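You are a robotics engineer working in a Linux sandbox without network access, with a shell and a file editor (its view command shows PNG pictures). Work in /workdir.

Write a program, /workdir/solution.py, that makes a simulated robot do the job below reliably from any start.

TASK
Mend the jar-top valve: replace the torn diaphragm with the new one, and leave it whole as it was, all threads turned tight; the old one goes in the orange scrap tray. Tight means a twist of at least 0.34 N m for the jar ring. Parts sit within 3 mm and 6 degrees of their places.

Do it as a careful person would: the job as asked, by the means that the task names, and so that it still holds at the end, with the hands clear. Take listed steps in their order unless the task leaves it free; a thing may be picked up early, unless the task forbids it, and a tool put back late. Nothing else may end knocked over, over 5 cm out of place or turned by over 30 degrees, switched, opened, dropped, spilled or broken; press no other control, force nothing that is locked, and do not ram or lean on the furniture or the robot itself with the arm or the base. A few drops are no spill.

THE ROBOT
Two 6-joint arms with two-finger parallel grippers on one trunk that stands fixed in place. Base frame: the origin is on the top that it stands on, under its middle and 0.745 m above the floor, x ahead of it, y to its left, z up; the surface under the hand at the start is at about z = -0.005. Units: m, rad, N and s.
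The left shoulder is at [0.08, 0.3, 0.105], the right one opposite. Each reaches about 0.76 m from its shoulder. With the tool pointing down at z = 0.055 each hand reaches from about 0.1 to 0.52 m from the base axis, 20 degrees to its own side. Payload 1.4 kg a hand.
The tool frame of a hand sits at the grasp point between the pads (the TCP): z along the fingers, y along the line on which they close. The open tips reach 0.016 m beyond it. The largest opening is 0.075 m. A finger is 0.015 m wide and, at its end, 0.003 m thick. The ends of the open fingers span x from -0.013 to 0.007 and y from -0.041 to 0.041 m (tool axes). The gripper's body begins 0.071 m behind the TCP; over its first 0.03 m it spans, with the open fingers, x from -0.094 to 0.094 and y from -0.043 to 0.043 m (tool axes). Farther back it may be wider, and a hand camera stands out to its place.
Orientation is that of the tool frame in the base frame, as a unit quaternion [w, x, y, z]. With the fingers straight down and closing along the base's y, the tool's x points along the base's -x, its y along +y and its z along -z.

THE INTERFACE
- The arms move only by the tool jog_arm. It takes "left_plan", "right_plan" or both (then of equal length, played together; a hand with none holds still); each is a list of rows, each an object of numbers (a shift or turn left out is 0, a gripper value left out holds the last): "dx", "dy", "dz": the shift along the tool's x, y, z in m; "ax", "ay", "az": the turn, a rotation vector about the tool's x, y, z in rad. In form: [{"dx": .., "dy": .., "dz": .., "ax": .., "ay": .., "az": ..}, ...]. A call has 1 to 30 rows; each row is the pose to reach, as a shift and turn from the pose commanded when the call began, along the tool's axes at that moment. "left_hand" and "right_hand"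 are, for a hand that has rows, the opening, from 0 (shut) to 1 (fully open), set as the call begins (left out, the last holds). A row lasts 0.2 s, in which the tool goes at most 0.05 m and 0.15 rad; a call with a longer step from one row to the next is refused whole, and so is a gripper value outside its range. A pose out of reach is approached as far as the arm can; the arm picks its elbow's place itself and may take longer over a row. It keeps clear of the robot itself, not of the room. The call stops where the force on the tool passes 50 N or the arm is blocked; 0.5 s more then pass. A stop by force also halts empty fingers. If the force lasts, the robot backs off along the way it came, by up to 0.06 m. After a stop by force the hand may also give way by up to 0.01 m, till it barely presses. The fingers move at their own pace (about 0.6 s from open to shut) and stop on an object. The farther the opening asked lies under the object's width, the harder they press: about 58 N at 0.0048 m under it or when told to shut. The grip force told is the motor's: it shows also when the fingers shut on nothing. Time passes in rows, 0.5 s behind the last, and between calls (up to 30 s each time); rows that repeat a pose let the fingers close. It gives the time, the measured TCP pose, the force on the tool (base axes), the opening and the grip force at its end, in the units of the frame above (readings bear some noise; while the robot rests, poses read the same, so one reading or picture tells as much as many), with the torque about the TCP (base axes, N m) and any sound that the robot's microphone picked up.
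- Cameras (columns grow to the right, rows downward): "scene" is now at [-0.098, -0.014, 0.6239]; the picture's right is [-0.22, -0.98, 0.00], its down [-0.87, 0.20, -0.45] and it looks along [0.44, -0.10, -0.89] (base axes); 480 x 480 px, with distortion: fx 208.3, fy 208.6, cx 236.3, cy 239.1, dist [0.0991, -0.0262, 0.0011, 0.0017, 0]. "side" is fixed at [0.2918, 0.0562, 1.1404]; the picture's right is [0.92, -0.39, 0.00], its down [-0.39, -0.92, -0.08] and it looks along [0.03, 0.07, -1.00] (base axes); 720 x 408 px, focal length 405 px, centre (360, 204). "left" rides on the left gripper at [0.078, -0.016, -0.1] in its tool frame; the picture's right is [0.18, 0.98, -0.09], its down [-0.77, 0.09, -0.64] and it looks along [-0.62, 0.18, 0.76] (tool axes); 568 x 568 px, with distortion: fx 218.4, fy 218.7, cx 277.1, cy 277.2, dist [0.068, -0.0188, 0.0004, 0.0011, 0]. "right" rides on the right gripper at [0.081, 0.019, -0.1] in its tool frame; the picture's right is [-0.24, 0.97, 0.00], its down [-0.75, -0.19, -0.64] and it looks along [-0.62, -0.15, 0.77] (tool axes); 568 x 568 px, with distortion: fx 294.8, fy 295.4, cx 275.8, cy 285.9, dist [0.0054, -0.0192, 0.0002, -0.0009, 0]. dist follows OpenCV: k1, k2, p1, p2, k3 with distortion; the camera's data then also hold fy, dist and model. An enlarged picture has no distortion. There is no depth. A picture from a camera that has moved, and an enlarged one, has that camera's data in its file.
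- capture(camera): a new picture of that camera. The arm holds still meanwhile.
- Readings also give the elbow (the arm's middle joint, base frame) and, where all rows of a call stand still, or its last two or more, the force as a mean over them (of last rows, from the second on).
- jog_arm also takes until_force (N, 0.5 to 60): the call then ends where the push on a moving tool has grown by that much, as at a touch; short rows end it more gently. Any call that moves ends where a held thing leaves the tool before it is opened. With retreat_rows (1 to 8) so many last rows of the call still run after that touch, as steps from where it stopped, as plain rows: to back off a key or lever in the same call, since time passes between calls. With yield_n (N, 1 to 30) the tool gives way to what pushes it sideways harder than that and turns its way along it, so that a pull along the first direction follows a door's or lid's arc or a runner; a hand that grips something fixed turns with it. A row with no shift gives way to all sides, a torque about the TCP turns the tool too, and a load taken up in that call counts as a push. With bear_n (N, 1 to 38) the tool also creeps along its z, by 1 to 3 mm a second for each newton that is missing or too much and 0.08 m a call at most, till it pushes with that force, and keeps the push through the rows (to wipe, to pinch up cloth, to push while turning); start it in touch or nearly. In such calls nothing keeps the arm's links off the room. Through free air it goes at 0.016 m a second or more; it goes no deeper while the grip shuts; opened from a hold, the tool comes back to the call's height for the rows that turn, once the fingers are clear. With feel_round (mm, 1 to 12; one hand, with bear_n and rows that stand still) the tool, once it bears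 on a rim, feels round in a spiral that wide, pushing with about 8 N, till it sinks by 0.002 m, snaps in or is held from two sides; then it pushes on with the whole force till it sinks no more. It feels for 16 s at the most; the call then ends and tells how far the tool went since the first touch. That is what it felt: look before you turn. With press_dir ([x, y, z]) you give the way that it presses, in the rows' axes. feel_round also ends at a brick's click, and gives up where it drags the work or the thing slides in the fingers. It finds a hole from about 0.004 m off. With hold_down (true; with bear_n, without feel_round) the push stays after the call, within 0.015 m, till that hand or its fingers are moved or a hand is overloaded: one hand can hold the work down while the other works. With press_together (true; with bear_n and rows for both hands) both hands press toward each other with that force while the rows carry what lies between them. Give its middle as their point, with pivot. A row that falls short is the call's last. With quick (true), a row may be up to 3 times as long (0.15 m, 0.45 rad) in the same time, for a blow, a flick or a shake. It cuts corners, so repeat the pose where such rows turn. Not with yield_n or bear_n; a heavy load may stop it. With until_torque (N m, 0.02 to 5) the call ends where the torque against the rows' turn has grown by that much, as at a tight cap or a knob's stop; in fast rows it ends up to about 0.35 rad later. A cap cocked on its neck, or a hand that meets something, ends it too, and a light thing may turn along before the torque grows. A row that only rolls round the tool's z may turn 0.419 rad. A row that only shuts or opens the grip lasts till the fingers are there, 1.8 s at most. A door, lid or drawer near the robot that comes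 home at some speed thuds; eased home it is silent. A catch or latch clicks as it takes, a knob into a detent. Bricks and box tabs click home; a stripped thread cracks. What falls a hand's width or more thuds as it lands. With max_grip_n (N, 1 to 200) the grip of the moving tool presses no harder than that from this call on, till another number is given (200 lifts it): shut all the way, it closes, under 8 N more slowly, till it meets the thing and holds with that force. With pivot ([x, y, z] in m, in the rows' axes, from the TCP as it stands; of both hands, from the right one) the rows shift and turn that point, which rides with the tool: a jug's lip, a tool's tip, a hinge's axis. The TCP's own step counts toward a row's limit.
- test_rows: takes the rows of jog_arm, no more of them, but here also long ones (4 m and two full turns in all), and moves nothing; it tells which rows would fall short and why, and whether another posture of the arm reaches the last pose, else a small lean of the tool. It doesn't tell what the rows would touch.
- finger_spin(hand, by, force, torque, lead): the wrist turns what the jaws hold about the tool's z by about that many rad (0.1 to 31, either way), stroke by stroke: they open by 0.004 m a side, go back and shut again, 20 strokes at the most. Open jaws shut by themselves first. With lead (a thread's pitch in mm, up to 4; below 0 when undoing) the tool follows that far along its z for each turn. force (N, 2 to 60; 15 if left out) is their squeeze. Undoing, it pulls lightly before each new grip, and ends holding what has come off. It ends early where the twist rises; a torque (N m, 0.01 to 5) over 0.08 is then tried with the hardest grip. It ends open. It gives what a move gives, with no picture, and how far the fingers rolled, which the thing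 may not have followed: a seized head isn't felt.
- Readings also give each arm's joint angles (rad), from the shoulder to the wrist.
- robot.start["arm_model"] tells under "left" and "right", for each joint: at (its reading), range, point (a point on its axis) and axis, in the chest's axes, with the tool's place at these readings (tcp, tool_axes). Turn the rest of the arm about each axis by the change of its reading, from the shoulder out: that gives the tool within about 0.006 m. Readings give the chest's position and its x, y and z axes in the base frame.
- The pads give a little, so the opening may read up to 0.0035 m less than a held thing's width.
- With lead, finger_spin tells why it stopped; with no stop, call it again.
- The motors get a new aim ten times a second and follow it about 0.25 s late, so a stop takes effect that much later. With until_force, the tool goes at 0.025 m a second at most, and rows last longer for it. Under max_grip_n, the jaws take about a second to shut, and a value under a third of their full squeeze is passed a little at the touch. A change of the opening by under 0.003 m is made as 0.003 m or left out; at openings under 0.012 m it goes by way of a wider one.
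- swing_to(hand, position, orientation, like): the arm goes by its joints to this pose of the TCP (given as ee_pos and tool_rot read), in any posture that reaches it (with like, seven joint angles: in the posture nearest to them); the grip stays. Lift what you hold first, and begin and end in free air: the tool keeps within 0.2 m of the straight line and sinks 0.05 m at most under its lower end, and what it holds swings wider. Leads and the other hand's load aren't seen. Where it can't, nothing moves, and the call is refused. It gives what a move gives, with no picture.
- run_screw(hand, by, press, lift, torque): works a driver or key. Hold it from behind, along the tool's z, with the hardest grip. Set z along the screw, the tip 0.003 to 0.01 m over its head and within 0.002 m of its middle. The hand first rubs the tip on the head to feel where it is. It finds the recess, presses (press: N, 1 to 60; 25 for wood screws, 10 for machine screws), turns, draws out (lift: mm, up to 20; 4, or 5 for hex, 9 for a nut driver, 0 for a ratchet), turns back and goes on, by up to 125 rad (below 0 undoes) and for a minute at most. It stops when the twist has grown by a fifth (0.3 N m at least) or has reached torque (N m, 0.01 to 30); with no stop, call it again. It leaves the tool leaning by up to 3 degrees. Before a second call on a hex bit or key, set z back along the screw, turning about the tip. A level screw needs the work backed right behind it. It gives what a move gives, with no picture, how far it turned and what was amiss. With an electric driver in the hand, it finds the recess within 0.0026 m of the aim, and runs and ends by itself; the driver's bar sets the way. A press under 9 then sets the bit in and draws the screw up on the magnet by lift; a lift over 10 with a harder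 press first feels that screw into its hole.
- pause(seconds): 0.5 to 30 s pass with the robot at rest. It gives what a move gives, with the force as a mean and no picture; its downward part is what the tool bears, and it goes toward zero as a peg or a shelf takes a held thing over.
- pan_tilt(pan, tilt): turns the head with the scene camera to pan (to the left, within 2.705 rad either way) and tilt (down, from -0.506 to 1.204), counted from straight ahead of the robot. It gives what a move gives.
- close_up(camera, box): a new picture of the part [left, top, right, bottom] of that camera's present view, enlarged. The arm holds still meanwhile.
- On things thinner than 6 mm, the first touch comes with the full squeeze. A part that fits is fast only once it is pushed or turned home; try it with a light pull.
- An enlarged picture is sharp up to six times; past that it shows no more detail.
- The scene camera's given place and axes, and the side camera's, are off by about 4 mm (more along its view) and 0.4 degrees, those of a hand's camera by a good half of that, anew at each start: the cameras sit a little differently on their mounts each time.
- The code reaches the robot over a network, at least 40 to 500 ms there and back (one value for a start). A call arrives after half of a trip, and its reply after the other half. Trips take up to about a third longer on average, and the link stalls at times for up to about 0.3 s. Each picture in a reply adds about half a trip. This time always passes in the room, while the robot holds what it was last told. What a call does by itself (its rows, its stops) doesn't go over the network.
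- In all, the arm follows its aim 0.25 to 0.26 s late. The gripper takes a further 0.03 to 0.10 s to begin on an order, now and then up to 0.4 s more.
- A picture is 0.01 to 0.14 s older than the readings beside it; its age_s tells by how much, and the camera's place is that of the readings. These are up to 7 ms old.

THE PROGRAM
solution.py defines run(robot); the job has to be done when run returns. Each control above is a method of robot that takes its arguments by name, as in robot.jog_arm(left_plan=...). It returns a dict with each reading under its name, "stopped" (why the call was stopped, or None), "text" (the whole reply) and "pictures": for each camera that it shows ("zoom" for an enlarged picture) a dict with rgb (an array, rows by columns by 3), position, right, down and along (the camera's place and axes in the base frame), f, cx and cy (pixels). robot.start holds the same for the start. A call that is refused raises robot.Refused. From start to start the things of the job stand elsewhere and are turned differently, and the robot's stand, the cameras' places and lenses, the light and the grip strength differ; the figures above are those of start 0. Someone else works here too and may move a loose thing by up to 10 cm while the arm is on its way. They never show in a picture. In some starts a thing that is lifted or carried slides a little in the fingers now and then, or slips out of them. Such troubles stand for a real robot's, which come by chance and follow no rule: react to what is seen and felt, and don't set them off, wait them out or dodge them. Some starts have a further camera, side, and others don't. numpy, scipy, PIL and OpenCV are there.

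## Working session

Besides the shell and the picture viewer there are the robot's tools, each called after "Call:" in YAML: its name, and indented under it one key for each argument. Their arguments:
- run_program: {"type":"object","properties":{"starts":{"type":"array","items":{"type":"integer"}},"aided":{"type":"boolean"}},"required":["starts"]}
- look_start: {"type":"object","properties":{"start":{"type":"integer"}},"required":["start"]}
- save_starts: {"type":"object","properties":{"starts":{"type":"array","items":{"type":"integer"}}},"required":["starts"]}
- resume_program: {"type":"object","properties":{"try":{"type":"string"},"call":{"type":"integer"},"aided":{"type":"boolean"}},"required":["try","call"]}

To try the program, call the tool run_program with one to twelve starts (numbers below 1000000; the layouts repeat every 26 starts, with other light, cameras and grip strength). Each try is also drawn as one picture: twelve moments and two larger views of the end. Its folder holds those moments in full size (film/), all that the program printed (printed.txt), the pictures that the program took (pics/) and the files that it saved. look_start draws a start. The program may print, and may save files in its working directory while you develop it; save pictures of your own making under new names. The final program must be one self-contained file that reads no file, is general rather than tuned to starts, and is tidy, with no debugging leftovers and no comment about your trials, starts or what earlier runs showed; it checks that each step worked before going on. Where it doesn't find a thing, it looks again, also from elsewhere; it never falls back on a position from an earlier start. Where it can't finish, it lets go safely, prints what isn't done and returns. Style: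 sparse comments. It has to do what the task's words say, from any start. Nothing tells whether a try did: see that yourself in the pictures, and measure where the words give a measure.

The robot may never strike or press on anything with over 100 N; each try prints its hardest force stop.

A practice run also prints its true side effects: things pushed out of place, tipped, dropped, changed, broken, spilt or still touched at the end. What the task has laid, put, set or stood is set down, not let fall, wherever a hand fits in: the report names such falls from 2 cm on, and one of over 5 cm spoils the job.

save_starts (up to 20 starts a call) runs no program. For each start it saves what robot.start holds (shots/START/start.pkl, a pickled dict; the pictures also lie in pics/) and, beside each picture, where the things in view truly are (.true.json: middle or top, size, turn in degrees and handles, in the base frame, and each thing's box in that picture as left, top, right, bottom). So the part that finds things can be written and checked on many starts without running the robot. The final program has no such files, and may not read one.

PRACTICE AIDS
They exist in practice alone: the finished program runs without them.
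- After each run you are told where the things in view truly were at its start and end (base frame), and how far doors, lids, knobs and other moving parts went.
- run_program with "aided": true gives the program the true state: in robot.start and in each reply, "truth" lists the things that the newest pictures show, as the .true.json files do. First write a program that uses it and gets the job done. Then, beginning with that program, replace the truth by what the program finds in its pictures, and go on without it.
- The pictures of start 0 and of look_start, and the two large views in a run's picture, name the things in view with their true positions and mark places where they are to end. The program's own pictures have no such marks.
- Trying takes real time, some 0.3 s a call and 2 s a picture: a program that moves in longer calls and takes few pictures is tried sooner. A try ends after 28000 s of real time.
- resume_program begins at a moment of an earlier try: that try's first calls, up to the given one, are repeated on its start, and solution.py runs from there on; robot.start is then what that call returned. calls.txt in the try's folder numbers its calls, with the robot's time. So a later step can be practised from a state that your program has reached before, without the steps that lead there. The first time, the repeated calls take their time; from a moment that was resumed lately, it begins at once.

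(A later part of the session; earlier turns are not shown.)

```bash
cd /workdir && cat dev/replay.py dev/lib.py dev/build.sh dev/ed.py; cat src/b_view.py
```

```text
from lib import *
class Halt(BaseException): pass
class Replay:
    class Refused(Exception): pass
    def __init__(s,d,n):
        s.d,s.n,s.i=d,n,0; s.calls=getlog(d)[0]
        f=d+'/start.pkl'
        s.start=pickle.load(open(f if os.path.exists(f) else '/workdir/shots/'+d.split('start')[-1]+'/start.pkl','rb'))
    def __getattr__(s,name):
        def f(**kw):
            if s.i>=s.n: raise Halt
            c=s.calls[s.i]; s.i+=1
            assert c[0]==name,(s.i,c[0],name)
            r=dict(c[2],pictures={})
            if name in('capture','close_up'): r['pictures']={kw['camera'] if name=='capture' else 'zoom':loadpic(picof(s.d,s.i))}
            return r
        return f
def replay(d,n):
    """state of the job of that run after n calls, rebuilt with the present classes"""
    ns={'__name__':'__main__'}; exec(open(d+'/solution.py').read().split('# ======== development')[0],ns)
    keep={}; init=ns['Job'].__init__
    def grab(self,robot): init(self,robot); keep['job']=self
    ns['Job'].__init__=grab
    try: ns['run'](Replay(d,n))
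    except Halt: pass
    j=keep['job']; G=globals(); b=j.bench
    P={ns[k]:G[k] for k in 'RING BONNET SPRING TORN NEW'.split()}; S={id(k.shape):v.shape for k,v in P.items()}; S[id(ns['FIXTURE'])]=FIXTURE
    T=lambda t: t and Thing(S[id(t.shape)],t.T,t.scale)
    for o in (j,b,j.link,*j.arms,*[a.chain for a in j.arms]): o.__class__=G[type(o).__name__]
    b.valve=T(b.valve); j.load=T(j.load); b.seated=[P[p] for p in b.seated]; b.loose={P[p]:T(t) for p,t in b.loose.items()}
    return j
import glob,json,pickle,re,os,sys,time
exec(''.join(open(f).read() for f in sorted(glob.glob('/workdir/src/*.py'))))
from mont import mont
np.set_printoptions(precision=2,suppress=True,linewidth=170)
def loadpic(f):
    d=json.load(open(f[:-4]+'.json')); d['rgb']=cv2.imread(f)[:,:,::-1].copy(); return d
def loadrun(d):
    """list of (call name, kw, readings, View or None)"""
    L,st=pickle.load(open(d+'/log.pkl','rb'))
    fs=[f for f in sorted(glob.glob(d+'/pics/*.png'),key=lambda f:int(os.path.basename(f).split('_')[0])) if not os.path.basename(f).startswith('000')]
    n=sum(1 for l in L if l[0] in('capture','close_up')); fs=fs[len(fs)-n:]
    out=[]
    for l in L:
        v=None
        if l[0] in('capture','close_up'):
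            f=fs.pop(0); v=View(loadpic(f)); v.file=f
        out.append((l[0],l[1],l[2],v))
    return out,st
def toolpose(r,side):
    w,x,y,z=r[side+'_tool_rot']; return pose(Rotation.from_quat([x,y,z,w]).as_matrix(),r[side+'_ee_pos'])
def truth(r): return {t['name']:t for t in r['truth']}
def draw(v,pts,scale=1,col=(0,255,255),im=None):
    if im is None: im=cv2.resize(v.rgb[:,:,::-1].astype(np.uint8),None,fx=scale,fy=scale,interpolation=cv2.INTER_CUBIC)
    for u in (v.project(pts)+0.5)*scale-0.5: cv2.circle(im,(int(u[0]*16),int(u[1]*16)),14,col,-1,cv2.LINE_AA,4)
    return im

if os.path.exists('/tmp/a.png'): os.remove('/tmp/a.png')
SH={'fix':FIXTURE,'dia':TORN.shape,'ring':RING.shape,'bonnet':BONNET.shape,'spring':SPRING.shape}
def unpk(t): return Thing(SH[t[0]],t[1],t[2])
_C={}
def getlog(d):
    if d not in _C: _C[d]=pickle.load(open(d+'/log.pkl','rb'))
    return _C[d]
def getfit(d,i):
    calls,fits=getlog(d)
    who,call,T,hid,thing,spreads,others,kw,res,q=fits[i]
    f=picof(d,call)
    v=View(loadpic(f)); v.T=T; v.hidden=np.unpackbits(hid)[:v.width*v.height].reshape(v.height,v.width)>0; v.file=f; v.reply=calls[call-1][2]
    return v,unpk(thing),spreads,[unpk(t) for t in others],kw,unpk(res),q
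def showfit(v,res,others=(),prior=None,scale=1,label=''):
    im=cv2.resize(v.rgb[:,:,::-1].astype(np.uint8),None,fx=scale,fy=scale,interpolation=cv2.INTER_CUBIC)
    if prior is not None:
        X,_,s=prior.outline(v.eye,others); im=draw(v,X[s],scale,(255,0,255),im)
    X,_,s=res.outline(v.eye,others); im=draw(v,X[s],scale,(0,255,255),im)
    cv2.putText(im,label,(3,18),0,0.6,(0,255,0),1)
    return im
def picof(d,call):
    calls,_=getlog(d)
    fs=[f for f in sorted(glob.glob(d+'/pics/*.png'),key=lambda f:int(os.path.basename(f).split('_')[0])) if not os.path.basename(f).startswith('000')]
    idx=[i+1 for i,c in enumerate(calls) if c[0] in('capture','close_up')]
    assert len(idx)==len(fs),(len(idx),len(fs))
    return fs[idx.index(call)]
def heading(tool): return np.arctan2(-tool[0, 1], tool[1, 1])
#!/bin/bash
cd /workdir; if [ "$1" = final ]; then cat src/*.py > solution.py; else cat src/*.py dev/wrap.py "$@" > solution.py; fi
python3 -m py_compile solution.py && python3 -m pyflakes solution.py 2>/dev/null | head; wc -l solution.py
import glob
def sub(name,old,new,count=1):
    f=glob.glob(f'/workdir/src/{name}*')[0]; s=open(f).read()
    assert old in s, (name,old[:60])
    assert count!=1 or s.count(old)==1, ('many',name,old[:60])
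    open(f,'w').write(s.replace(old,new))
def block(name,start,end,new):
    f=glob.glob(f'/workdir/src/{name}*')[0]; s=open(f).read()
    a=s.index(start); b=s.index(end,a+1) if end else len(s)
    open(f,'w').write(s[:a]+new+s[b:])
# ---------------------------------------------------------------- pictures

RED, GREEN, BLUE = range(3)


class View:
    """A picture with its lens, the pose T of its camera and the mask of what the robot hides in it."""

    def __init__(self, picture):
        self.rgb = np.asarray(picture["rgb"], np.float32)
        self.height, self.width = self.rgb.shape[:2]
        u, _, vt = np.linalg.svd(np.array([picture[k] for k in ("right", "down", "along")]).T)
        self.T = pose(u @ vt, picture["position"])
        self.f = np.array([picture["f"], picture.get("fy", picture["f"])], float)
        self.c = np.array([picture["cx"], picture["cy"]], float) - 0.5
        self.dist = np.array(picture.get("dist", np.zeros(5)), float)
        self.hidden = np.zeros(self.rgb.shape[:2], bool)

    @property
    def eye(self):
        return self.T[:3, 3]

    def depth(self, X):
        return (np.asarray(X) - self.eye) @ self.T[:3, 2]

    def project(self, X):
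        C = (np.asarray(X) - self.eye) @ self.T[:3, :3]
        x, y = np.moveaxis(C[..., :2] / np.maximum(C[..., 2:], 0.005), -1, 0)
        k1, k2, p1, p2, k3 = self.dist
        r2 = np.minimum(x * x + y * y, 3.0)
        k = 1 + r2 * (k1 + r2 * (k2 + r2 * k3))
        xy = np.stack([x * k + 2 * p1 * x * y + p2 * (r2 + 2 * x * x),
                       y * k + 2 * p2 * x * y + p1 * (r2 + 2 * y * y)], -1)
        return np.clip(xy * self.f + self.c, -1e4, 1e4)

    def rays(self, uv):
        xy = ((np.asarray(uv, float) - self.c) / self.f).reshape(-1, 1, 2)
        xy = cv2.undistortPoints(xy, np.eye(3), self.dist)[:, 0]
        rays = unit(np.c_[xy, np.ones(len(xy))]) @ self.T[:3, :3].T
        return rays.reshape(np.shape(uv)[:-1] + (3,))

    def at_height(self, uv, z):
        rays = self.rays(uv)
        return self.eye + rays * ((z - self.eye[2]) / np.minimum(rays[..., 2:], -0.02))

    def tint(self, over=RED, under=BLUE):
        """One colour over another, as a logarithm."""
        image = cv2.GaussianBlur(self.rgb, (0, 0), 0.8) + 12
        return np.log(image[..., over] / image[..., under])

    def inside(self, uv, margin=2):
        return ((uv >= margin) & (uv <= np.array([self.width, self.height]) - 1 - margin)).all(-1)

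    def overlooks(self, point):
        return unit(self.eye - point)[2] > 0.45

    def shows(self, uv):
        return self.inside(uv, 4) & (sample(self.hidden, uv) < 0.5)

    def fill(self, hulls, grow=0):
        """The mask of the convex hulls of these sets of points."""
        mask = np.zeros((self.height, self.width), np.uint8)
        for X in hulls:
            X = X[self.depth(X) > 0.01]
            if len(X) > 2:
                cv2.fillConvexPoly(mask, cv2.convexHull(np.round(self.project(X)).astype(np.int32)), 1)
        return cv2.dilate(mask, disc(grow)) > 0


def disc(radius):
    return cv2.getStructuringElement(cv2.MORPH_ELLIPSE, (2 * int(radius) + 1,) * 2)


def sample(image, uv):
    flat = np.asarray(uv, np.float32).reshape(-1, 2)
    grid = np.resize(flat, (len(flat) // 1024 + 1, 1024, 2))
    out = cv2.remap(np.asarray(image, np.float32), grid, None, cv2.INTER_LINEAR, borderMode=cv2.BORDER_REPLICATE)
    return out.reshape((-1,) + image.shape[2:])[:len(flat)].reshape(np.shape(uv)[:-1] + image.shape[2:])


def edge_strength(view, uv, normal, reach, blur):
    """How strongly the picture shows an edge across each normal, for offsets within +-reach."""
    image = cv2.GaussianBlur(view.rgb, (0, 0), blur)
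    steps = np.arange(-reach - 1, reach + 2)
    along = normal[:, ::-1] * [1, -1]
    spots = (uv[:, None, None] + steps[:, None, None] * normal[:, None, None]
             + np.array([-2.0, 0.0, 2.0])[:, None] * along[:, None, None])
    colour = sample(image, spots)
    across = norm((colour[:, 2:] - colour[:, :-2]).mean(2))
    askew = norm(colour[:, 1:-1, 2] - colour[:, 1:-1, 0]) / 2
    return across, (across - 1.5 * askew) / np.sqrt(colour[:, 1:-1].mean((2, 3)) + 20)


def edge_peaks(view, uv, normal, reach, count=5):
    """Offsets and weights of the strongest edges on each normal."""
    across, strength = edge_strength(view, uv, normal, reach + 1, 0.9)
    a, b, c = across[:, :-2], across[:, 1:-1], across[:, 2:]
    strength = np.where((b >= a) & (b > c), np.maximum(strength[:, 1:-1] - 0.15, 0), 0)
    offset = np.arange(-reach, reach + 1) + np.clip((a - c) / (2 * np.minimum(a - 2 * b + c, -1e-6)), -1, 1)
    best = np.argsort(-strength, 1)[:, :count]
    strength = np.take_along_axis(strength, best, 1)
    return np.take_along_axis(offset, best, 1), strength / (strength + 0.4)


def on_screen(view, X, tangent):
    uv = view.project(X)
    return uv, unit(view.project(X + 1e-4 * tangent) - uv)[..., ::-1] * [1, -1]


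def fit_edges(view, outline, x, spread, reaches):
    """Refine x until outline(x) = (points, tangents, visible) lies on the picture's edges.

    x keeps near zero by about spread. Gives x and the share of the outline that was found.
    """
    x, spread = np.array(x, float), np.asarray(spread, float)
    found = 0.0
    for reach in reaches:
        X, tangent, seen = outline(x, True)
        uv, normal = on_screen(view, X, tangent)
        seen = seen & view.shows(uv)
        if seen.sum() < 20:
            return x, 0.0
        uv, normal = uv[seen], normal[seen]
        offset, weight = edge_peaks(view, uv, normal, reach)
        J = np.stack([((view.project(outline(x + d, False)[0][seen]) - uv) * normal).sum(1) * 100
                      for d in np.diag(spread) / 100], 1)
        step = np.zeros(len(x))
        for width in np.geomspace(reach / 2, max(reach / 6, 0.7), 8):
            miss = offset - (J @ step)[:, None]
            w = weight * np.exp(-0.5 * (miss / width) ** 2)
            share = w.max(1)
            aim = (w ** 3 * offset).sum(1) / ((w ** 3).sum(1) + 1e-30)
            A = J.T * (share * 0.15 / width ** 2)
            step = np.linalg.solve(A @ J + np.eye(len(x)), A @ aim - x / spread)
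        x += step * spread
        found = share.sum() / (len(share) + 10)
    return x, found
```

```bash
cd /workdir && cat src/h_job.py
```

```text
# ---------------------------------------------------------------- the job

ASIDE, TRAY, VALVE = "out of the valve", "into the scrap tray", "into the valve"
STEPS = [(RING, ASIDE), (BONNET, ASIDE), (SPRING, ASIDE), (TORN, TRAY),
         (NEW, VALVE), (SPRING, VALVE), (BONNET, VALVE), (RING, VALVE)]
LEAD = 0.003 / (2 * np.pi)
# The ring needs 0.34 N m; the wrist reads its own friction too.
TWIST = 0.63


class Job:
    def __init__(self, robot):
        self.link = Link(robot)
        self.arms = [Arm(self.link, side) for side in ("left", "right")]
        self.bench = Bench(self.link, self.arms)
        self.arm = None
        self.load, self.width, self.gape = None, None, OPEN
        self.finds, self.failed = [], []

    # ------------------------------------------------------------ getting ready

    def prepare(self):
        self.link.call("pan_tilt", pan=0.0, tilt=1.0)
        self.bench.find_top(self.bench.scene())
        for arm in self.arms:
            high, parked = arm.eased(moved(arm.aim, 0.025 * UP)), self.bench.parking(arm)
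            arm.go(between(arm.aim, high, 0.02, 0.1) + [high] + between(high, parked, 0.03, 0.1), width=OPEN)
        for pan, tilt in ((0.0, 1.0), (0.3, 0.9), (-0.3, 0.9)):
            self.link.call("pan_tilt", pan=pan, tilt=tilt)
            if self.bench.survey():
                break
        else:
            raise Trouble("the valve is not to be seen")
        self.arms.sort(key=lambda arm: norm(arm.base - self.bench.valve.middle))
        self.find_tray()
        self.find(NEW)

    def park(self, arm, azimuth=PARKED):
        goal = self.bench.parking(arm, azimuth)
        if norm(gap(arm.aim, goal)[0]) > 0.03:
            arm.go(Planner(self.bench, arm, arm.width).route(goal, 0.08))

    def use(self, arm):
        self.arm = arm
        for other in self.arms:
            if other is not arm:
                self.park(other)
        if not arm.calibrated:
            self.calibrate()

    def travel(self, goal, width=None):
        planner = Planner(self.bench, self.arm, max(width or 0, self.arm.width), load=self.load)
        self.arm.go(planner.route(goal, 0.06 if self.load is None else 0.02), width=width)

    def face(self, point, roll, least=0.0):
        """Point the open hand at point from a little way off, rolled so and slanting by at least so much."""
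        arm, planner = self.arm, Planner(self.bench, self.arm, OPEN)
        for slant in np.arange(least, 1.1, 0.1):
            R = rz(arm.azimuth(point)) @ rexp([0, -slant, 0]) @ rz(roll) @ DOWN
            for distance in (0.125, 0.15 + 0.1 * slant):
                goal = pose(R, point - R[:, 2] * distance)
                if arm.reaches(goal) and planner.room(goal)[0] > 0.02:
                    self.travel(goal, OPEN)
                    return True
        return False

    def calibrate(self):
        """Find the arm's errors from pictures of the valve; the first arm also finds the valve's size."""
        arm, bench = self.arm, self.bench
        if not arm.find_mount():
            raise Trouble(f"the {arm.side} camera does not show its fingers")
        valve, sights = bench.valve, []
        free_size = 0.0 if any(other.calibrated for other in self.arms) else 0.012
        spread = np.array([0.015, 0.012, 0.012, 0.045, 0.04, 0.04, 0.02, 0.02, 0.02, free_size])

        def misfit(x):
            misses = [gap(valve.T, arm.true(reading, (x * spread)[:9]) @ arm.mount
                          @ pose(seen[:3, :3], seen[:3, 3] * (1 + x[9] * free_size))) for reading, seen in sights]
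            return np.r_[(np.array(misses) / [[0.0006], [0.003]]).ravel(), x]

        x = np.zeros(10)
        for roll, least in ((0, 0.0), (0.9, 0.0), (-0.9, 0.0), (0, 0.4), (0.3, 0.7)):
            if not self.face(valve.middle, roll, least):
                continue
            view = arm.look()
            doubt = (0.003, 0.003, 0.01) if sights else (0.012, 0.008, 0.05)
            seen, found = locate(view, valve, *doubt, bench.things()[1:], spin=doubt[2])
            if found > 0.35:
                sights.append((arm.reading, inv(view.T) @ seen.T))
                x = least_squares(misfit, x).x
                arm.correct((x * spread)[:9])
        if len(sights) < 2:
            raise Trouble(f"the {arm.side} camera does not find the valve")
        bench.valve = Thing(FIXTURE, valve.T, valve.scale * (1 + x[9] * free_size))
        for thing in bench.loose.values():
            thing.scale = bench.valve.scale
        arm.calibrated = True

    # ------------------------------------------------------------ looking

    def scenes(self):
        """Pictures of the whole bench, with the arms out of the way in one place after another."""
        for azimuth in (PARKED, 1.0, -0.5):
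            for arm in self.arms:
                self.park(arm, azimuth)
            yield self.bench.scene()

    def find_tray(self):
        if not any(self.bench.find_tray(view) for view in self.scenes()):
            raise Trouble("the scrap tray is not to be seen")

    def sights(self, part):
        """Enlarged pictures of the places where a lost part may lie, each with its place."""
        bench = self.bench

        def closer(look, view):
            hollows = [bench.in_valve(part, part.rest).middle, bench.tray.mean(0) + 0.015 * UP]
            hollows = [point for point in hollows if view.overlooks(point) and view.shows(view.project(point))]
            return ((look(point, 0.06), point) for point in [*bench.strays(view, part), *hollows])

        if self.arm is not None:
            yield from closer(self.arm.look, self.arm.look())
        for whole, roll in zip(self.scenes(), (0, 1.8, -1.8)):
            yield from closer(bench.scene, whole)
            for point in (bench.valve.middle, bench.tray.mean(0)):
                yield from closer(bench.scene, bench.scene(point, 0.17))
            self.use(self.arms[0])
            if self.face(bench.valve.middle, roll):
                yield from closer(self.arm.look, self.arm.look())
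        for point in bench.valve.world(list(product(range(-75, 76, 30), (-33, 33), [18]))):
            yield self.arm.look(point, 0.06), point

    def find(self, part):
        """Look until the part is surely seen, else take the best sight; a place found before counts for less."""
        best = None, LIKELY
        for view, point in self.sights(part):
            thing, found = self.bench.identify(view, part, point)
            found -= 0.05 * sum(norm(thing.middle - place) < 0.015 for place in self.finds)
            best = max(best, (thing, found), key=quality)
            if found > part.enough + 0.14:
                break
        if best[0] is None:
            raise Trouble(f"the {part.name} is not to be seen")
        self.bench.loose[part] = best[0]
        self.finds.append(best[0].middle)

    @property
    def held(self):
        return self.load.at(self.arm.tool @ self.load.T)

    def see_valve(self):
        view, others = self.arm.look(), self.bench.things()[1:] + ([] if self.load is None else [self.held])
        valve, found = likeliest([locate(view, self.bench.valve, doubt, doubt, turn, others, spin=turn)
                                  for doubt, turn in ((0.0015, 0.005), (0.007, 0.02))])
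        if found < 0.3:
            raise Trouble("the valve's plate is not where it should be")
        self.bench.valve = valve

    def see_load(self, part, slid=0.003):
        """Find how the part sits in the fingers; it may have slid or swung since it was last seen."""
        self.check_grip(part)
        view, others = self.arm.look(self.held.middle, self.held.size + 0.01), self.bench.things()
        held, found = likeliest([locate(view, self.held, 0.002, upward, tilt, others)
                                 for upward, tilt in ((slid, 0.015), (1.8 * slid, 0.2))])
        if found < part.enough:
            raise Trouble(f"the {part.name} is not seen in the fingers")
        self.load = held.at(inv(self.arm.tool) @ held.T)

    def see_part(self, part, doubt):
        """Look for the part where it should lie, and forget its place if it is not there."""
        thing = self.bench.thing(part)
        guesses = [(thing, 0.015), (thing, 0.25)]
        if part is RING and not self.in_mouth(part):
            guesses.append((thing.flipped(), 0.25))
        self.bench.forget(part)
        view, others = self.arm.look(thing.middle, thing.size + 3 * doubt + 0.004), self.bench.things()
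        upward = max(doubt / 3, 0.0018)
        thing, found = likeliest([locate(view, guess, doubt, upward, tilt, others) for guess, tilt in guesses])
        if found < part.enough:
            raise Trouble(f"the {part.name} is not where it was")
        if part is SPRING and not self.bench.in_mouth(thing.middle):
            thing = self.bench.rested(part, thing.T[:3, :3], thing.middle)
        self.bench.loose[part] = thing

    def see_seated(self, part):
        self.see_valve()
        self.see_part(part, 0.002)
        if not self.bench.in_place(part):
            raise Trouble(f"the {part.name} does not sit right")
        self.bench.forget(part)
        self.bench.seated.append(part)

    def see_tray(self):
        view = self.arm.look()
        view.hidden |= view.fill(self.held.hulls(), 4)
        if not self.bench.find_tray(view):
            raise Trouble("the scrap tray is not where it was")

    # ------------------------------------------------------------ planning

    def opening(self, width):
        return min(width * self.bench.valve.scale + (0.02 if width > 20 else 0.013), OPEN)

    def grasps(self, part, pitch):
        """Tool poses that close across the part's axis, leaning by pitch about the line on which they close."""
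        thing = self.bench.thing(part)
        axis, point = thing.T[:3, 2], thing.point(part.grip(thing)[0])
        for angle in HEADINGS + np.arctan2(axis[1], axis[0]):
            across = rz(angle)[:, 1]
            if abs(across @ axis) < 0.15:
                R = rexp(swing(across, unit(across - axis * (across @ axis)))) @ rz(angle) @ DOWN @ rexp([0, pitch, 0])
                yield pointing(point, R, self.bench.floor(point))

    def settings(self, planner, part, load, R, place, tilt):
        """Ranked tool poses that put the load, whose axes are R now, into the valve or down at place, tilted so."""
        if place is VALVE:
            goal = load.at(pose(tilted(R, 0), self.bench.in_valve(part).point(0)))
        else:
            goal = self.bench.lying(part, tilted(R, tilt), self.bench.tray.mean(0) if place is TRAY else place)
        poses = [about(goal.middle, angle * UP) @ goal.T @ inv(load.T) for angle in HEADINGS]
        if part in (BONNET, SPRING) and lean(R) < 0.6:
            # These go back turned as they were.
            return planner.ranked(poses, lambda T: 5 * norm(gap(T, poses[0])[1]))
        # A lying part is set upright most easily when its top points at the arm.
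        away = unit(goal.middle - planner.arm.base) * (tilt > 1.2)
        return planner.ranked(poses, lambda T: norm(away) + (T @ load.T)[:3, 2] @ away)

    def ends(self, part, goal, arm):
        """Where and how tilted the arm might put the part next: (what is then left to do, place, tilt)."""
        bench = self.bench
        thing, tray = bench.thing(part), bench.tray.mean(0)
        if goal is not ASIDE:
            yield 0, goal, lean(thing.T) * (goal is TRAY and lean(thing.T) > 1.2)
        last = tray if goal is TRAY else bench.valve.middle
        arms = [arm, min(self.arms, key=lambda other: norm(other.base - last))]
        spots = bench.spots(part, arms, [thing.middle, last], 8)
        for tilt in np.radians(part.frees):
            for rank, spot in enumerate(spots):
                if tilt < lean(thing.T) + (0.15 if norm((spot - thing.middle)[:2]) > 0.05 else -0.5):
                    yield 3 * (goal is not ASIDE) + 3 * tilt + 0.15 * rank, spot, tilt

    def failures(self, grasp):
        return sum(norm(shift) < 0.01 and norm(turn) < 0.45 for shift, turn in (gap(T, grasp) for T in self.failed))

    def refuge(self, part):
        """A spot and a tilt at which the hand can put its load down."""
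        planner = Planner(self.bench, self.arm, self.gape, [part])
        for tilt, spot in product(np.radians(part.frees), self.bench.spots(part, [self.arm], [self.held.middle], 12)):
            if self.settings(planner, part, self.load, self.held.T[:3, :3], spot, tilt):
                return spot, tilt
        raise Trouble(f"there is no place for the {part.name}")

    def plan(self, part, goal, arms):
        """The cheapest next move for the part, if there is one: arm, grasp, place and tilt."""
        bench, best = self.bench, (np.inf,)
        thing = bench.thing(part)
        width = self.opening(part.grip(thing)[1])
        for arm in arms:
            outside, inside = (Planner(bench, arm, width, but, ahead=True) for but in ([part], [part, FIXTURE]))
            ends = list(self.ends(part, goal, arm))
            taking = inside if self.in_mouth(part) else outside
            for pitch in PITCHES:
                grasps = taking.ranked(self.grasps(part, pitch), self.failures)
                for cost, grasp in grasps[:2] + grasps[3::3]:
                    cost += 2 * abs(pitch) + 0.8 * (arm is not self.arms[0])
                    load = thing.at(inv(grasp) @ thing.T)
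                    for rest, place, tilt in ends:
                        if cost + rest < best[0] and (place is not VALVE or lean(load.T) > np.pi - 0.3):
                            planner = inside if place is VALVE else outside
                            for more, _ in self.settings(planner, part, load, thing.T[:3, :3], place, tilt)[:1]:
                                if cost + rest + more < best[0]:
                                    best = cost + rest + more, arm, grasp, place, tilt
        return best[1:]

    def plan_pinch(self, part):
        """Any way at all to take the part between the fingers: arm, grasp and opening."""
        thing, options = self.bench.thing(part), []
        for arm in self.arms:
            planner = Planner(self.bench, arm, OPEN, [part], ahead=True)
            for angle, pitch in product(HEADINGS, PITCHES):
                R = rz(angle) @ DOWN @ rexp([0, pitch, 0])
                across = (np.vstack(thing.hulls()) - thing.middle) @ R[:, 1]
                point = thing.middle + R[:, 1] * (across.max() + across.min()) / 2
                grasp, planner.width = pointing(point, R, self.bench.floor(point)), min(np.ptp(across) + 0.009, OPEN)
                cost = min(planner.cost(grasp), planner.cost(grasp, -0.012) + 5)
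                options.append((cost + 2 * abs(pitch) + self.failures(grasp), arm, grasp, planner.width))
        best = min(options, key=lambda option: option[0])
        if best[0] == np.inf:
            raise Trouble(f"no hand gets at the {part.name} where it lies")
        return best[1:]

    # ------------------------------------------------------------ handling

    def bring(self, part, goal):
        """Move the part until it is seen where it belongs, starting afresh after each trouble."""
        self.finds, self.failed, fallen = [], [], False
        for _ in range(24):
            if self.bench.thing(part) is None:
                self.find(part)
            if fallen and goal is TRAY:
                self.find_tray()
            # What has only fallen into the tray is taken up and set down properly.
            again = fallen and goal is TRAY and len(self.failed) < 5
            if self.arrived(part, goal) and not (again and self.plan(part, goal, self.arms)):
                return
            planned = self.plan(part, goal, self.arms)
            arm, grasp, *more = planned or self.plan_pinch(part)
            if self.failed and more[0] is VALVE and self.bench.seated and not self.in_mouth(part):
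                self.review(self.bench.seated[-1])
            try:
                self.use(arm)
                place, tilt = self.pick(part, goal) if planned else self.pinch(part, grasp, *more)
                if place is VALVE:
                    self.insert(part)
                else:
                    self.set_down(part, place, tilt)
                fallen = False
            except Trouble:
                self.failed.append(grasp)
                self.recover(part)
                fallen = True
                if len(self.failed) > 10:
                    raise
        raise Trouble(f"the {part.name} does not get {goal}")

    def review(self, part):
        """After a trouble, see to it that the part put in before still sits in its place."""
        try:
            self.use(self.arms[0])
            if self.face(self.bench.valve.middle, 0):
                self.see_seated(part)
        except Trouble:
            self.bring(part, VALVE)

    def recover(self, part):
        """Put down what is still held, and get the hand clear."""
        arm = self.arm
        try:
            if self.load is not None and self.holds():
                self.rise(self.clearance(part, self.held))
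                return self.set_down(part, *self.refuge(part))
        except Trouble:
            self.bench.forget(part)
        if self.load is not None and self.holds():
            height = self.held.heights().min() - self.bench.floor(self.held.middle)
            arm.follow(between(arm.aim, moved(arm.aim, -height * UP), 0.005, 0.1), until_force=10)
        self.release()
        arm.follow([arm.eased(T) for T in between(arm.aim, moved(arm.aim, 0.04 * UP), 0.008, 0.1)])

    def in_mouth(self, part):
        return self.bench.in_mouth(self.bench.thing(part).middle)

    def arrived(self, part, goal):
        if goal is VALVE:
            return part in self.bench.seated
        if goal is TRAY:
            return self.bench.depth_in_tray(self.bench.thing(part).middle) > 0.02
        return not self.in_mouth(part)

    def hover(self, thing, grasp, width):
        """Bring the open hand over the grasp, clear of the thing; tells by how much."""
        above, self.gape = thing.heights().max() - apply(grasp, PAD)[2] + 0.022, width
        self.travel(self.arm.eased(moved(grasp, above * UP)), width)
        return above

    def approach(self, part, goal):
        """Come over the part and look at it, until it is seen where the grasp was planned for."""
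        bench = self.bench
        for _ in range(3):
            thing = bench.thing(part)
            planned = self.plan(part, goal, [self.arm])
            if not planned:
                raise Trouble(f"the hand does not get at the {part.name}")
            _, grasp, place, tilt = planned
            above = self.hover(thing, grasp, self.opening(part.grip(thing)[1]))
            if part in bench.seated:
                self.see_valve()
            else:
                self.see_part(part, 0.008)
            now = bench.thing(part)
            if norm(now.middle - thing.middle) < 0.008 and norm(swing(thing.T[:3, 2], now.T[:3, 2])) < 0.07:
                break
        return thing, grasp, above, place, tilt

    def pick(self, part, goal):
        arm, bench = self.arm, self.bench
        thing, grasp, above, place, tilt = self.approach(part, goal)
        height, self.width, force = part.grip(thing)

        def over(rise):
            return arm.eased(moved(grasp, bench.thing(part).point(height) - thing.point(height) + rise * UP))

        arm.settle(over(above - 0.01), 0.001)
        arm.settle(over(0), 0.001)
        in_sight = self.in_mouth(part) or bench.valve.hides(np.vstack(thing.hulls()), arm.eye).mean() < 0.3
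        if self.in_mouth(part):
            self.see_valve()
        if in_sight:
            self.see_part(part, 0.002)
        arm.settle(over(0), 0.0007)
        if part is RING and self.in_mouth(part) and lean(bench.thing(part).T) < 0.1:
            self.unscrew()
        else:
            arm.grip(force)
            self.load = thing.at(inv(arm.tool) @ bench.thing(part).T)
            self.load.T[1, 3] -= self.load.point(height)[1]
        bench.forget(part)
        if in_sight:
            self.see_load(part, 0.001)
        self.rise(self.clearance(part, self.held))
        self.check_grip(part)
        return place, tilt

    def pinch(self, part, grasp, width):
        """Lift the part out of a tight corner, to be put down in the open as it lies."""
        arm, bench = self.arm, self.bench
        before = bench.thing(part)
        self.hover(before, grasp, width)
        self.see_part(part, 0.008)
        thing = bench.thing(part)
        arm.settle(moved(grasp, thing.middle - before.middle), 0.001)
        arm.grip(part.force)
        bench.forget(part)
        self.load, self.width = thing.at(inv(arm.tool) @ thing.T), max(arm.width / thing.scale, 8)
        self.rise(0.016)
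        self.check_grip(part)
        return bench.spots(part, [arm], [thing.middle, bench.valve.middle], 1)[0], lean(thing.T)

    def clearance(self, part, thing):
        """How far the part has to rise before it may go sideways."""
        x, y, z = self.bench.valve.local(thing.point(0))
        return max(part.clear + 8 - z, 5) * self.bench.valve.scale if np.hypot(x, y) < 30 else 0.016

    def holds(self):
        width = self.width * self.bench.valve.scale
        return min(width - 0.0045, 0.8 * width) < self.arm.width < width + 0.003

    def check_grip(self, part):
        if not self.holds():
            raise Trouble(f"the fingers do not hold the {part.name}")

    def rise(self, height):
        pivot = PAD if self.load is None else self.load.middle
        poses = between(self.arm.aim, moved(self.arm.aim, height * UP), 0.006, 0.1)
        self.arm.go([self.arm.eased(T, pivot) for T in poses])

    def release(self):
        self.arm.open(self.gape)
        self.load = None

    def setting(self, part, place, tilt):
        planner = Planner(self.bench, self.arm, self.gape, [part] + [FIXTURE] * (place is VALVE))
        for more in (0, 0.1, 0.2):
            for _, T in self.settings(planner, part, self.load, self.held.T[:3, :3], place, tilt + more):
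                return T
        raise Trouble(f"the hand cannot put the {part.name} down as it holds it")

    def set_down(self, part, place, tilt):
        arm, bench = self.arm, self.bench
        if place is TRAY:
            self.travel(arm.eased(moved(self.setting(part, place, tilt), 0.045 * UP)))
            self.see_tray()
        goal = self.setting(part, place, tilt)
        lying = self.load.at(goal @ self.load.T)
        self.travel(arm.eased(moved(goal, (SLIDE + 0.008) * UP), self.load.middle))
        self.see_load(part)
        lying = bench.lying(part, tilted(self.held.T[:3, :3], lean(lying.T)), lying.middle)
        goal = lying.T @ inv(self.load.T)
        arm.settle(moved(goal, 0.007 * UP), 0.001)
        arm.move(moved(goal, -0.004 * UP), 0.003)
        if place is not TRAY and tilt == 0 and lean(goal) > np.pi - 0.5:
            bench.touches.append(self.held.middle - UP * (lying.middle[2] - bench.floor(lying.middle)))
        arm.move(goal)
        bench.loose[part] = bench.rested(part, tilted(lying.T[:3, :3], tilt), self.held.middle)
        self.release()
        self.rise(0.03)
        self.see_part(part, 0.003)

    def holding_at(self, part, height, R):
        """The tool's pose that holds the load on the valve's axis at this height, with axes as near R as may be."""
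        seat = self.bench.in_valve(part, height).T
        R = R @ self.load.T[:3, :3]
        T = pose(rexp(swing(R[:, 2], seat[:3, 2])) @ R, seat[:3, 3]) @ inv(self.load.T)
        return self.arm.eased(T, self.load.middle)

    def align(self, part, height, R, within):
        for _ in range(4):
            self.arm.settle(self.holding_at(part, height, R), within * 0.7, 0.005)
            self.see_valve()
            self.see_load(part)
            if lean(self.load.T) < np.pi - 0.4:
                raise Trouble(f"the {part.name} has swung in the fingers")
            shift, turn = gap(self.arm.tool, self.holding_at(part, height, R))
            if norm(shift[:2]) < within and norm(turn) < 50 * within:
                return

    def insert(self, part):
        arm, bench = self.arm, self.bench
        R = self.setting(part, VALVE, 0)[:3, :3]
        self.travel(self.holding_at(part, part.clear + 10 + SLIDE / MM, R))
        self.see_load(part)
        for _ in range(4):
            self.align(part, part.clear + 8, R, 0.0015)
            self.align(part, part.gate + 3, R, part.play * MM)
            arm.move(self.holding_at(part, part.rest - 4, R), 0.002)
            self.see_valve()
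            reached = bench.height(self.held)
            self.see_load(part)
            if max(reached, bench.height(self.held)) < part.rest + 2.5 and lean(self.held.T) < 0.16 * part.play:
                break
            self.rise(0.012)
        else:
            raise Trouble(f"the {part.name} does not go home")
        if part is RING:
            self.screw_on()
        else:
            arm.move(moved(arm.aim, 0.003 * UP))
            self.release()
        bench.loose[part] = bench.in_valve(part)
        self.rise(0.03)
        self.see_seated(part)

    # ------------------------------------------------------------ the thread

    def screwed(self, T, angle, rise=0.0):
        return moved(about(self.bench.valve.middle, angle * self.bench.valve.T[:3, 2]) @ T, rise * UP)

    def stroke_ends(self):
        """How far the hand on the ring may turn from where it is: clockwise (below zero) and the other way."""
        planner = Planner(self.bench, self.arm, OPEN, [FIXTURE, RING])
        ends = []
        for way in (-1, 1):
            angle = 0.0
            while abs(angle) < 1.6 and np.isfinite(planner.cost(self.screwed(self.arm.aim, angle + way * 0.1))):
                angle += way * 0.1
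            ends.append(angle)
        if ends[1] - ends[0] < 0.35:
            raise Trouble("the hand has no room to turn the jar ring")
        middle = np.clip(0, ends[0] + 0.9, ends[1] - 0.9)
        return max(ends[0], middle - 0.9), min(ends[1], middle + 0.9)

    def regrip(self, T):
        self.arm.open(OPEN)
        self.arm.settle(T, 0.001, turn=0.13)
        self.arm.grip(RING.force)
        self.check_grip(RING)

    def unscrew(self):
        """Turn the ring off stroke by stroke, pulling lightly, till it comes up with the hand."""
        arm, ring = self.arm, self.bench.thing(RING)
        start, (first, last), rise = arm.aim, self.stroke_ends(), 0.0
        for _ in range(int(16 / (last - first)) + 2):
            self.regrip(self.screwed(start, first, rise))
            low = arm.tool[2, 3]
            arm.go([self.screwed(start, a, rise + 0.005 + (a - first) * LEAD) for a in np.linspace(first, last, 18)])
            rise += (last - first) * LEAD
            arm.move(self.screwed(start, last, rise + 0.012))
            if arm.tool[2, 3] - low > 0.006:
                self.load = ring.at(inv(start) @ ring.T)
                return
            arm.move(self.screwed(start, last, rise + 0.002))
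        raise Trouble("the jar ring does not come off")

    def screw_on(self):
        """Turn the ring on stroke by stroke, pressing lightly, till it stands still under the twist."""
        arm, bench = self.arm, self.bench
        start, rise = self.holding_at(RING, RING.seat, arm.aim[:3, :3]), RING.thread * MM
        first, last = self.stroke_ends()
        self.load, bench.loose[RING] = None, self.held
        for _ in range(int(22 / (last - first)) + 3):
            tight = self.stroke(start, first, rise)
            arm.open(OPEN)
            self.see_valve()
            self.see_part(RING, 0.001)
            if tight:
                return
            rise = max(bench.height(bench.loose[RING]) - RING.seat, 0) * MM
            self.regrip(self.screwed(start, last, rise))
        raise Trouble("the jar ring does not get tight")

    def stroke(self, start, end, rise):
        """Turn the ring clockwise as far as end, near its seat in small steps. Tells whether it is tight."""
        arm = self.arm
        begin = gap(start, arm.aim)[1][2]

        def turned(angle):
            return self.screwed(start, angle, rise + (angle - begin) * LEAD - 0.003)

        runs_to = max(end, begin - (rise - 0.0007) / LEAD)
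        arm.follow([turned(angle) for angle in np.arange(begin, runs_to, -0.08)], until_torque=0.4)
        angle, twists = gap(start, arm.aim)[1][2], [0.0] * 20
        while angle > end + 0.08:
            angle -= 0.025 if twists[-1] > 0.3 else 0.07
            arm.go([turned(angle)] * 2)
            twists.append(arm.read("moment")[2])
            slipping = norm(gap(arm.aim, arm.tool)[0][:2]) > 0.004 or min(twists[-20:]) > 0.5
            if slipping or np.mean(twists[-2:]) > TWIST:
                arm.go([turned(gap(start, arm.tool)[1][2] - 0.01)] * 2)
                return twists[-1] > 0.5
        return False

    # ------------------------------------------------------------ ending

    def retire(self):
        """Get the hands clear of the work."""
        for arm in self.arms:
            try:
                self.park(arm)
            except Trouble as trouble:
                print(f"The {arm.side} hand is not drawn back: {trouble}.")


def run(robot):
    job = Job(robot)
    steps = list(STEPS)
    try:
        job.prepare()
        while steps:
            job.bring(*steps[0])
            steps.pop(0)
    except Trouble as trouble:
        undone = [f"{part.name} {goal}" for part, goal in STEPS
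                  if (part, goal) in steps or (goal is VALVE and part not in job.bench.seated)]
        print(f"Stopped: {trouble}. Not done: {'; '.join(undone)}.")
    job.retire()
```

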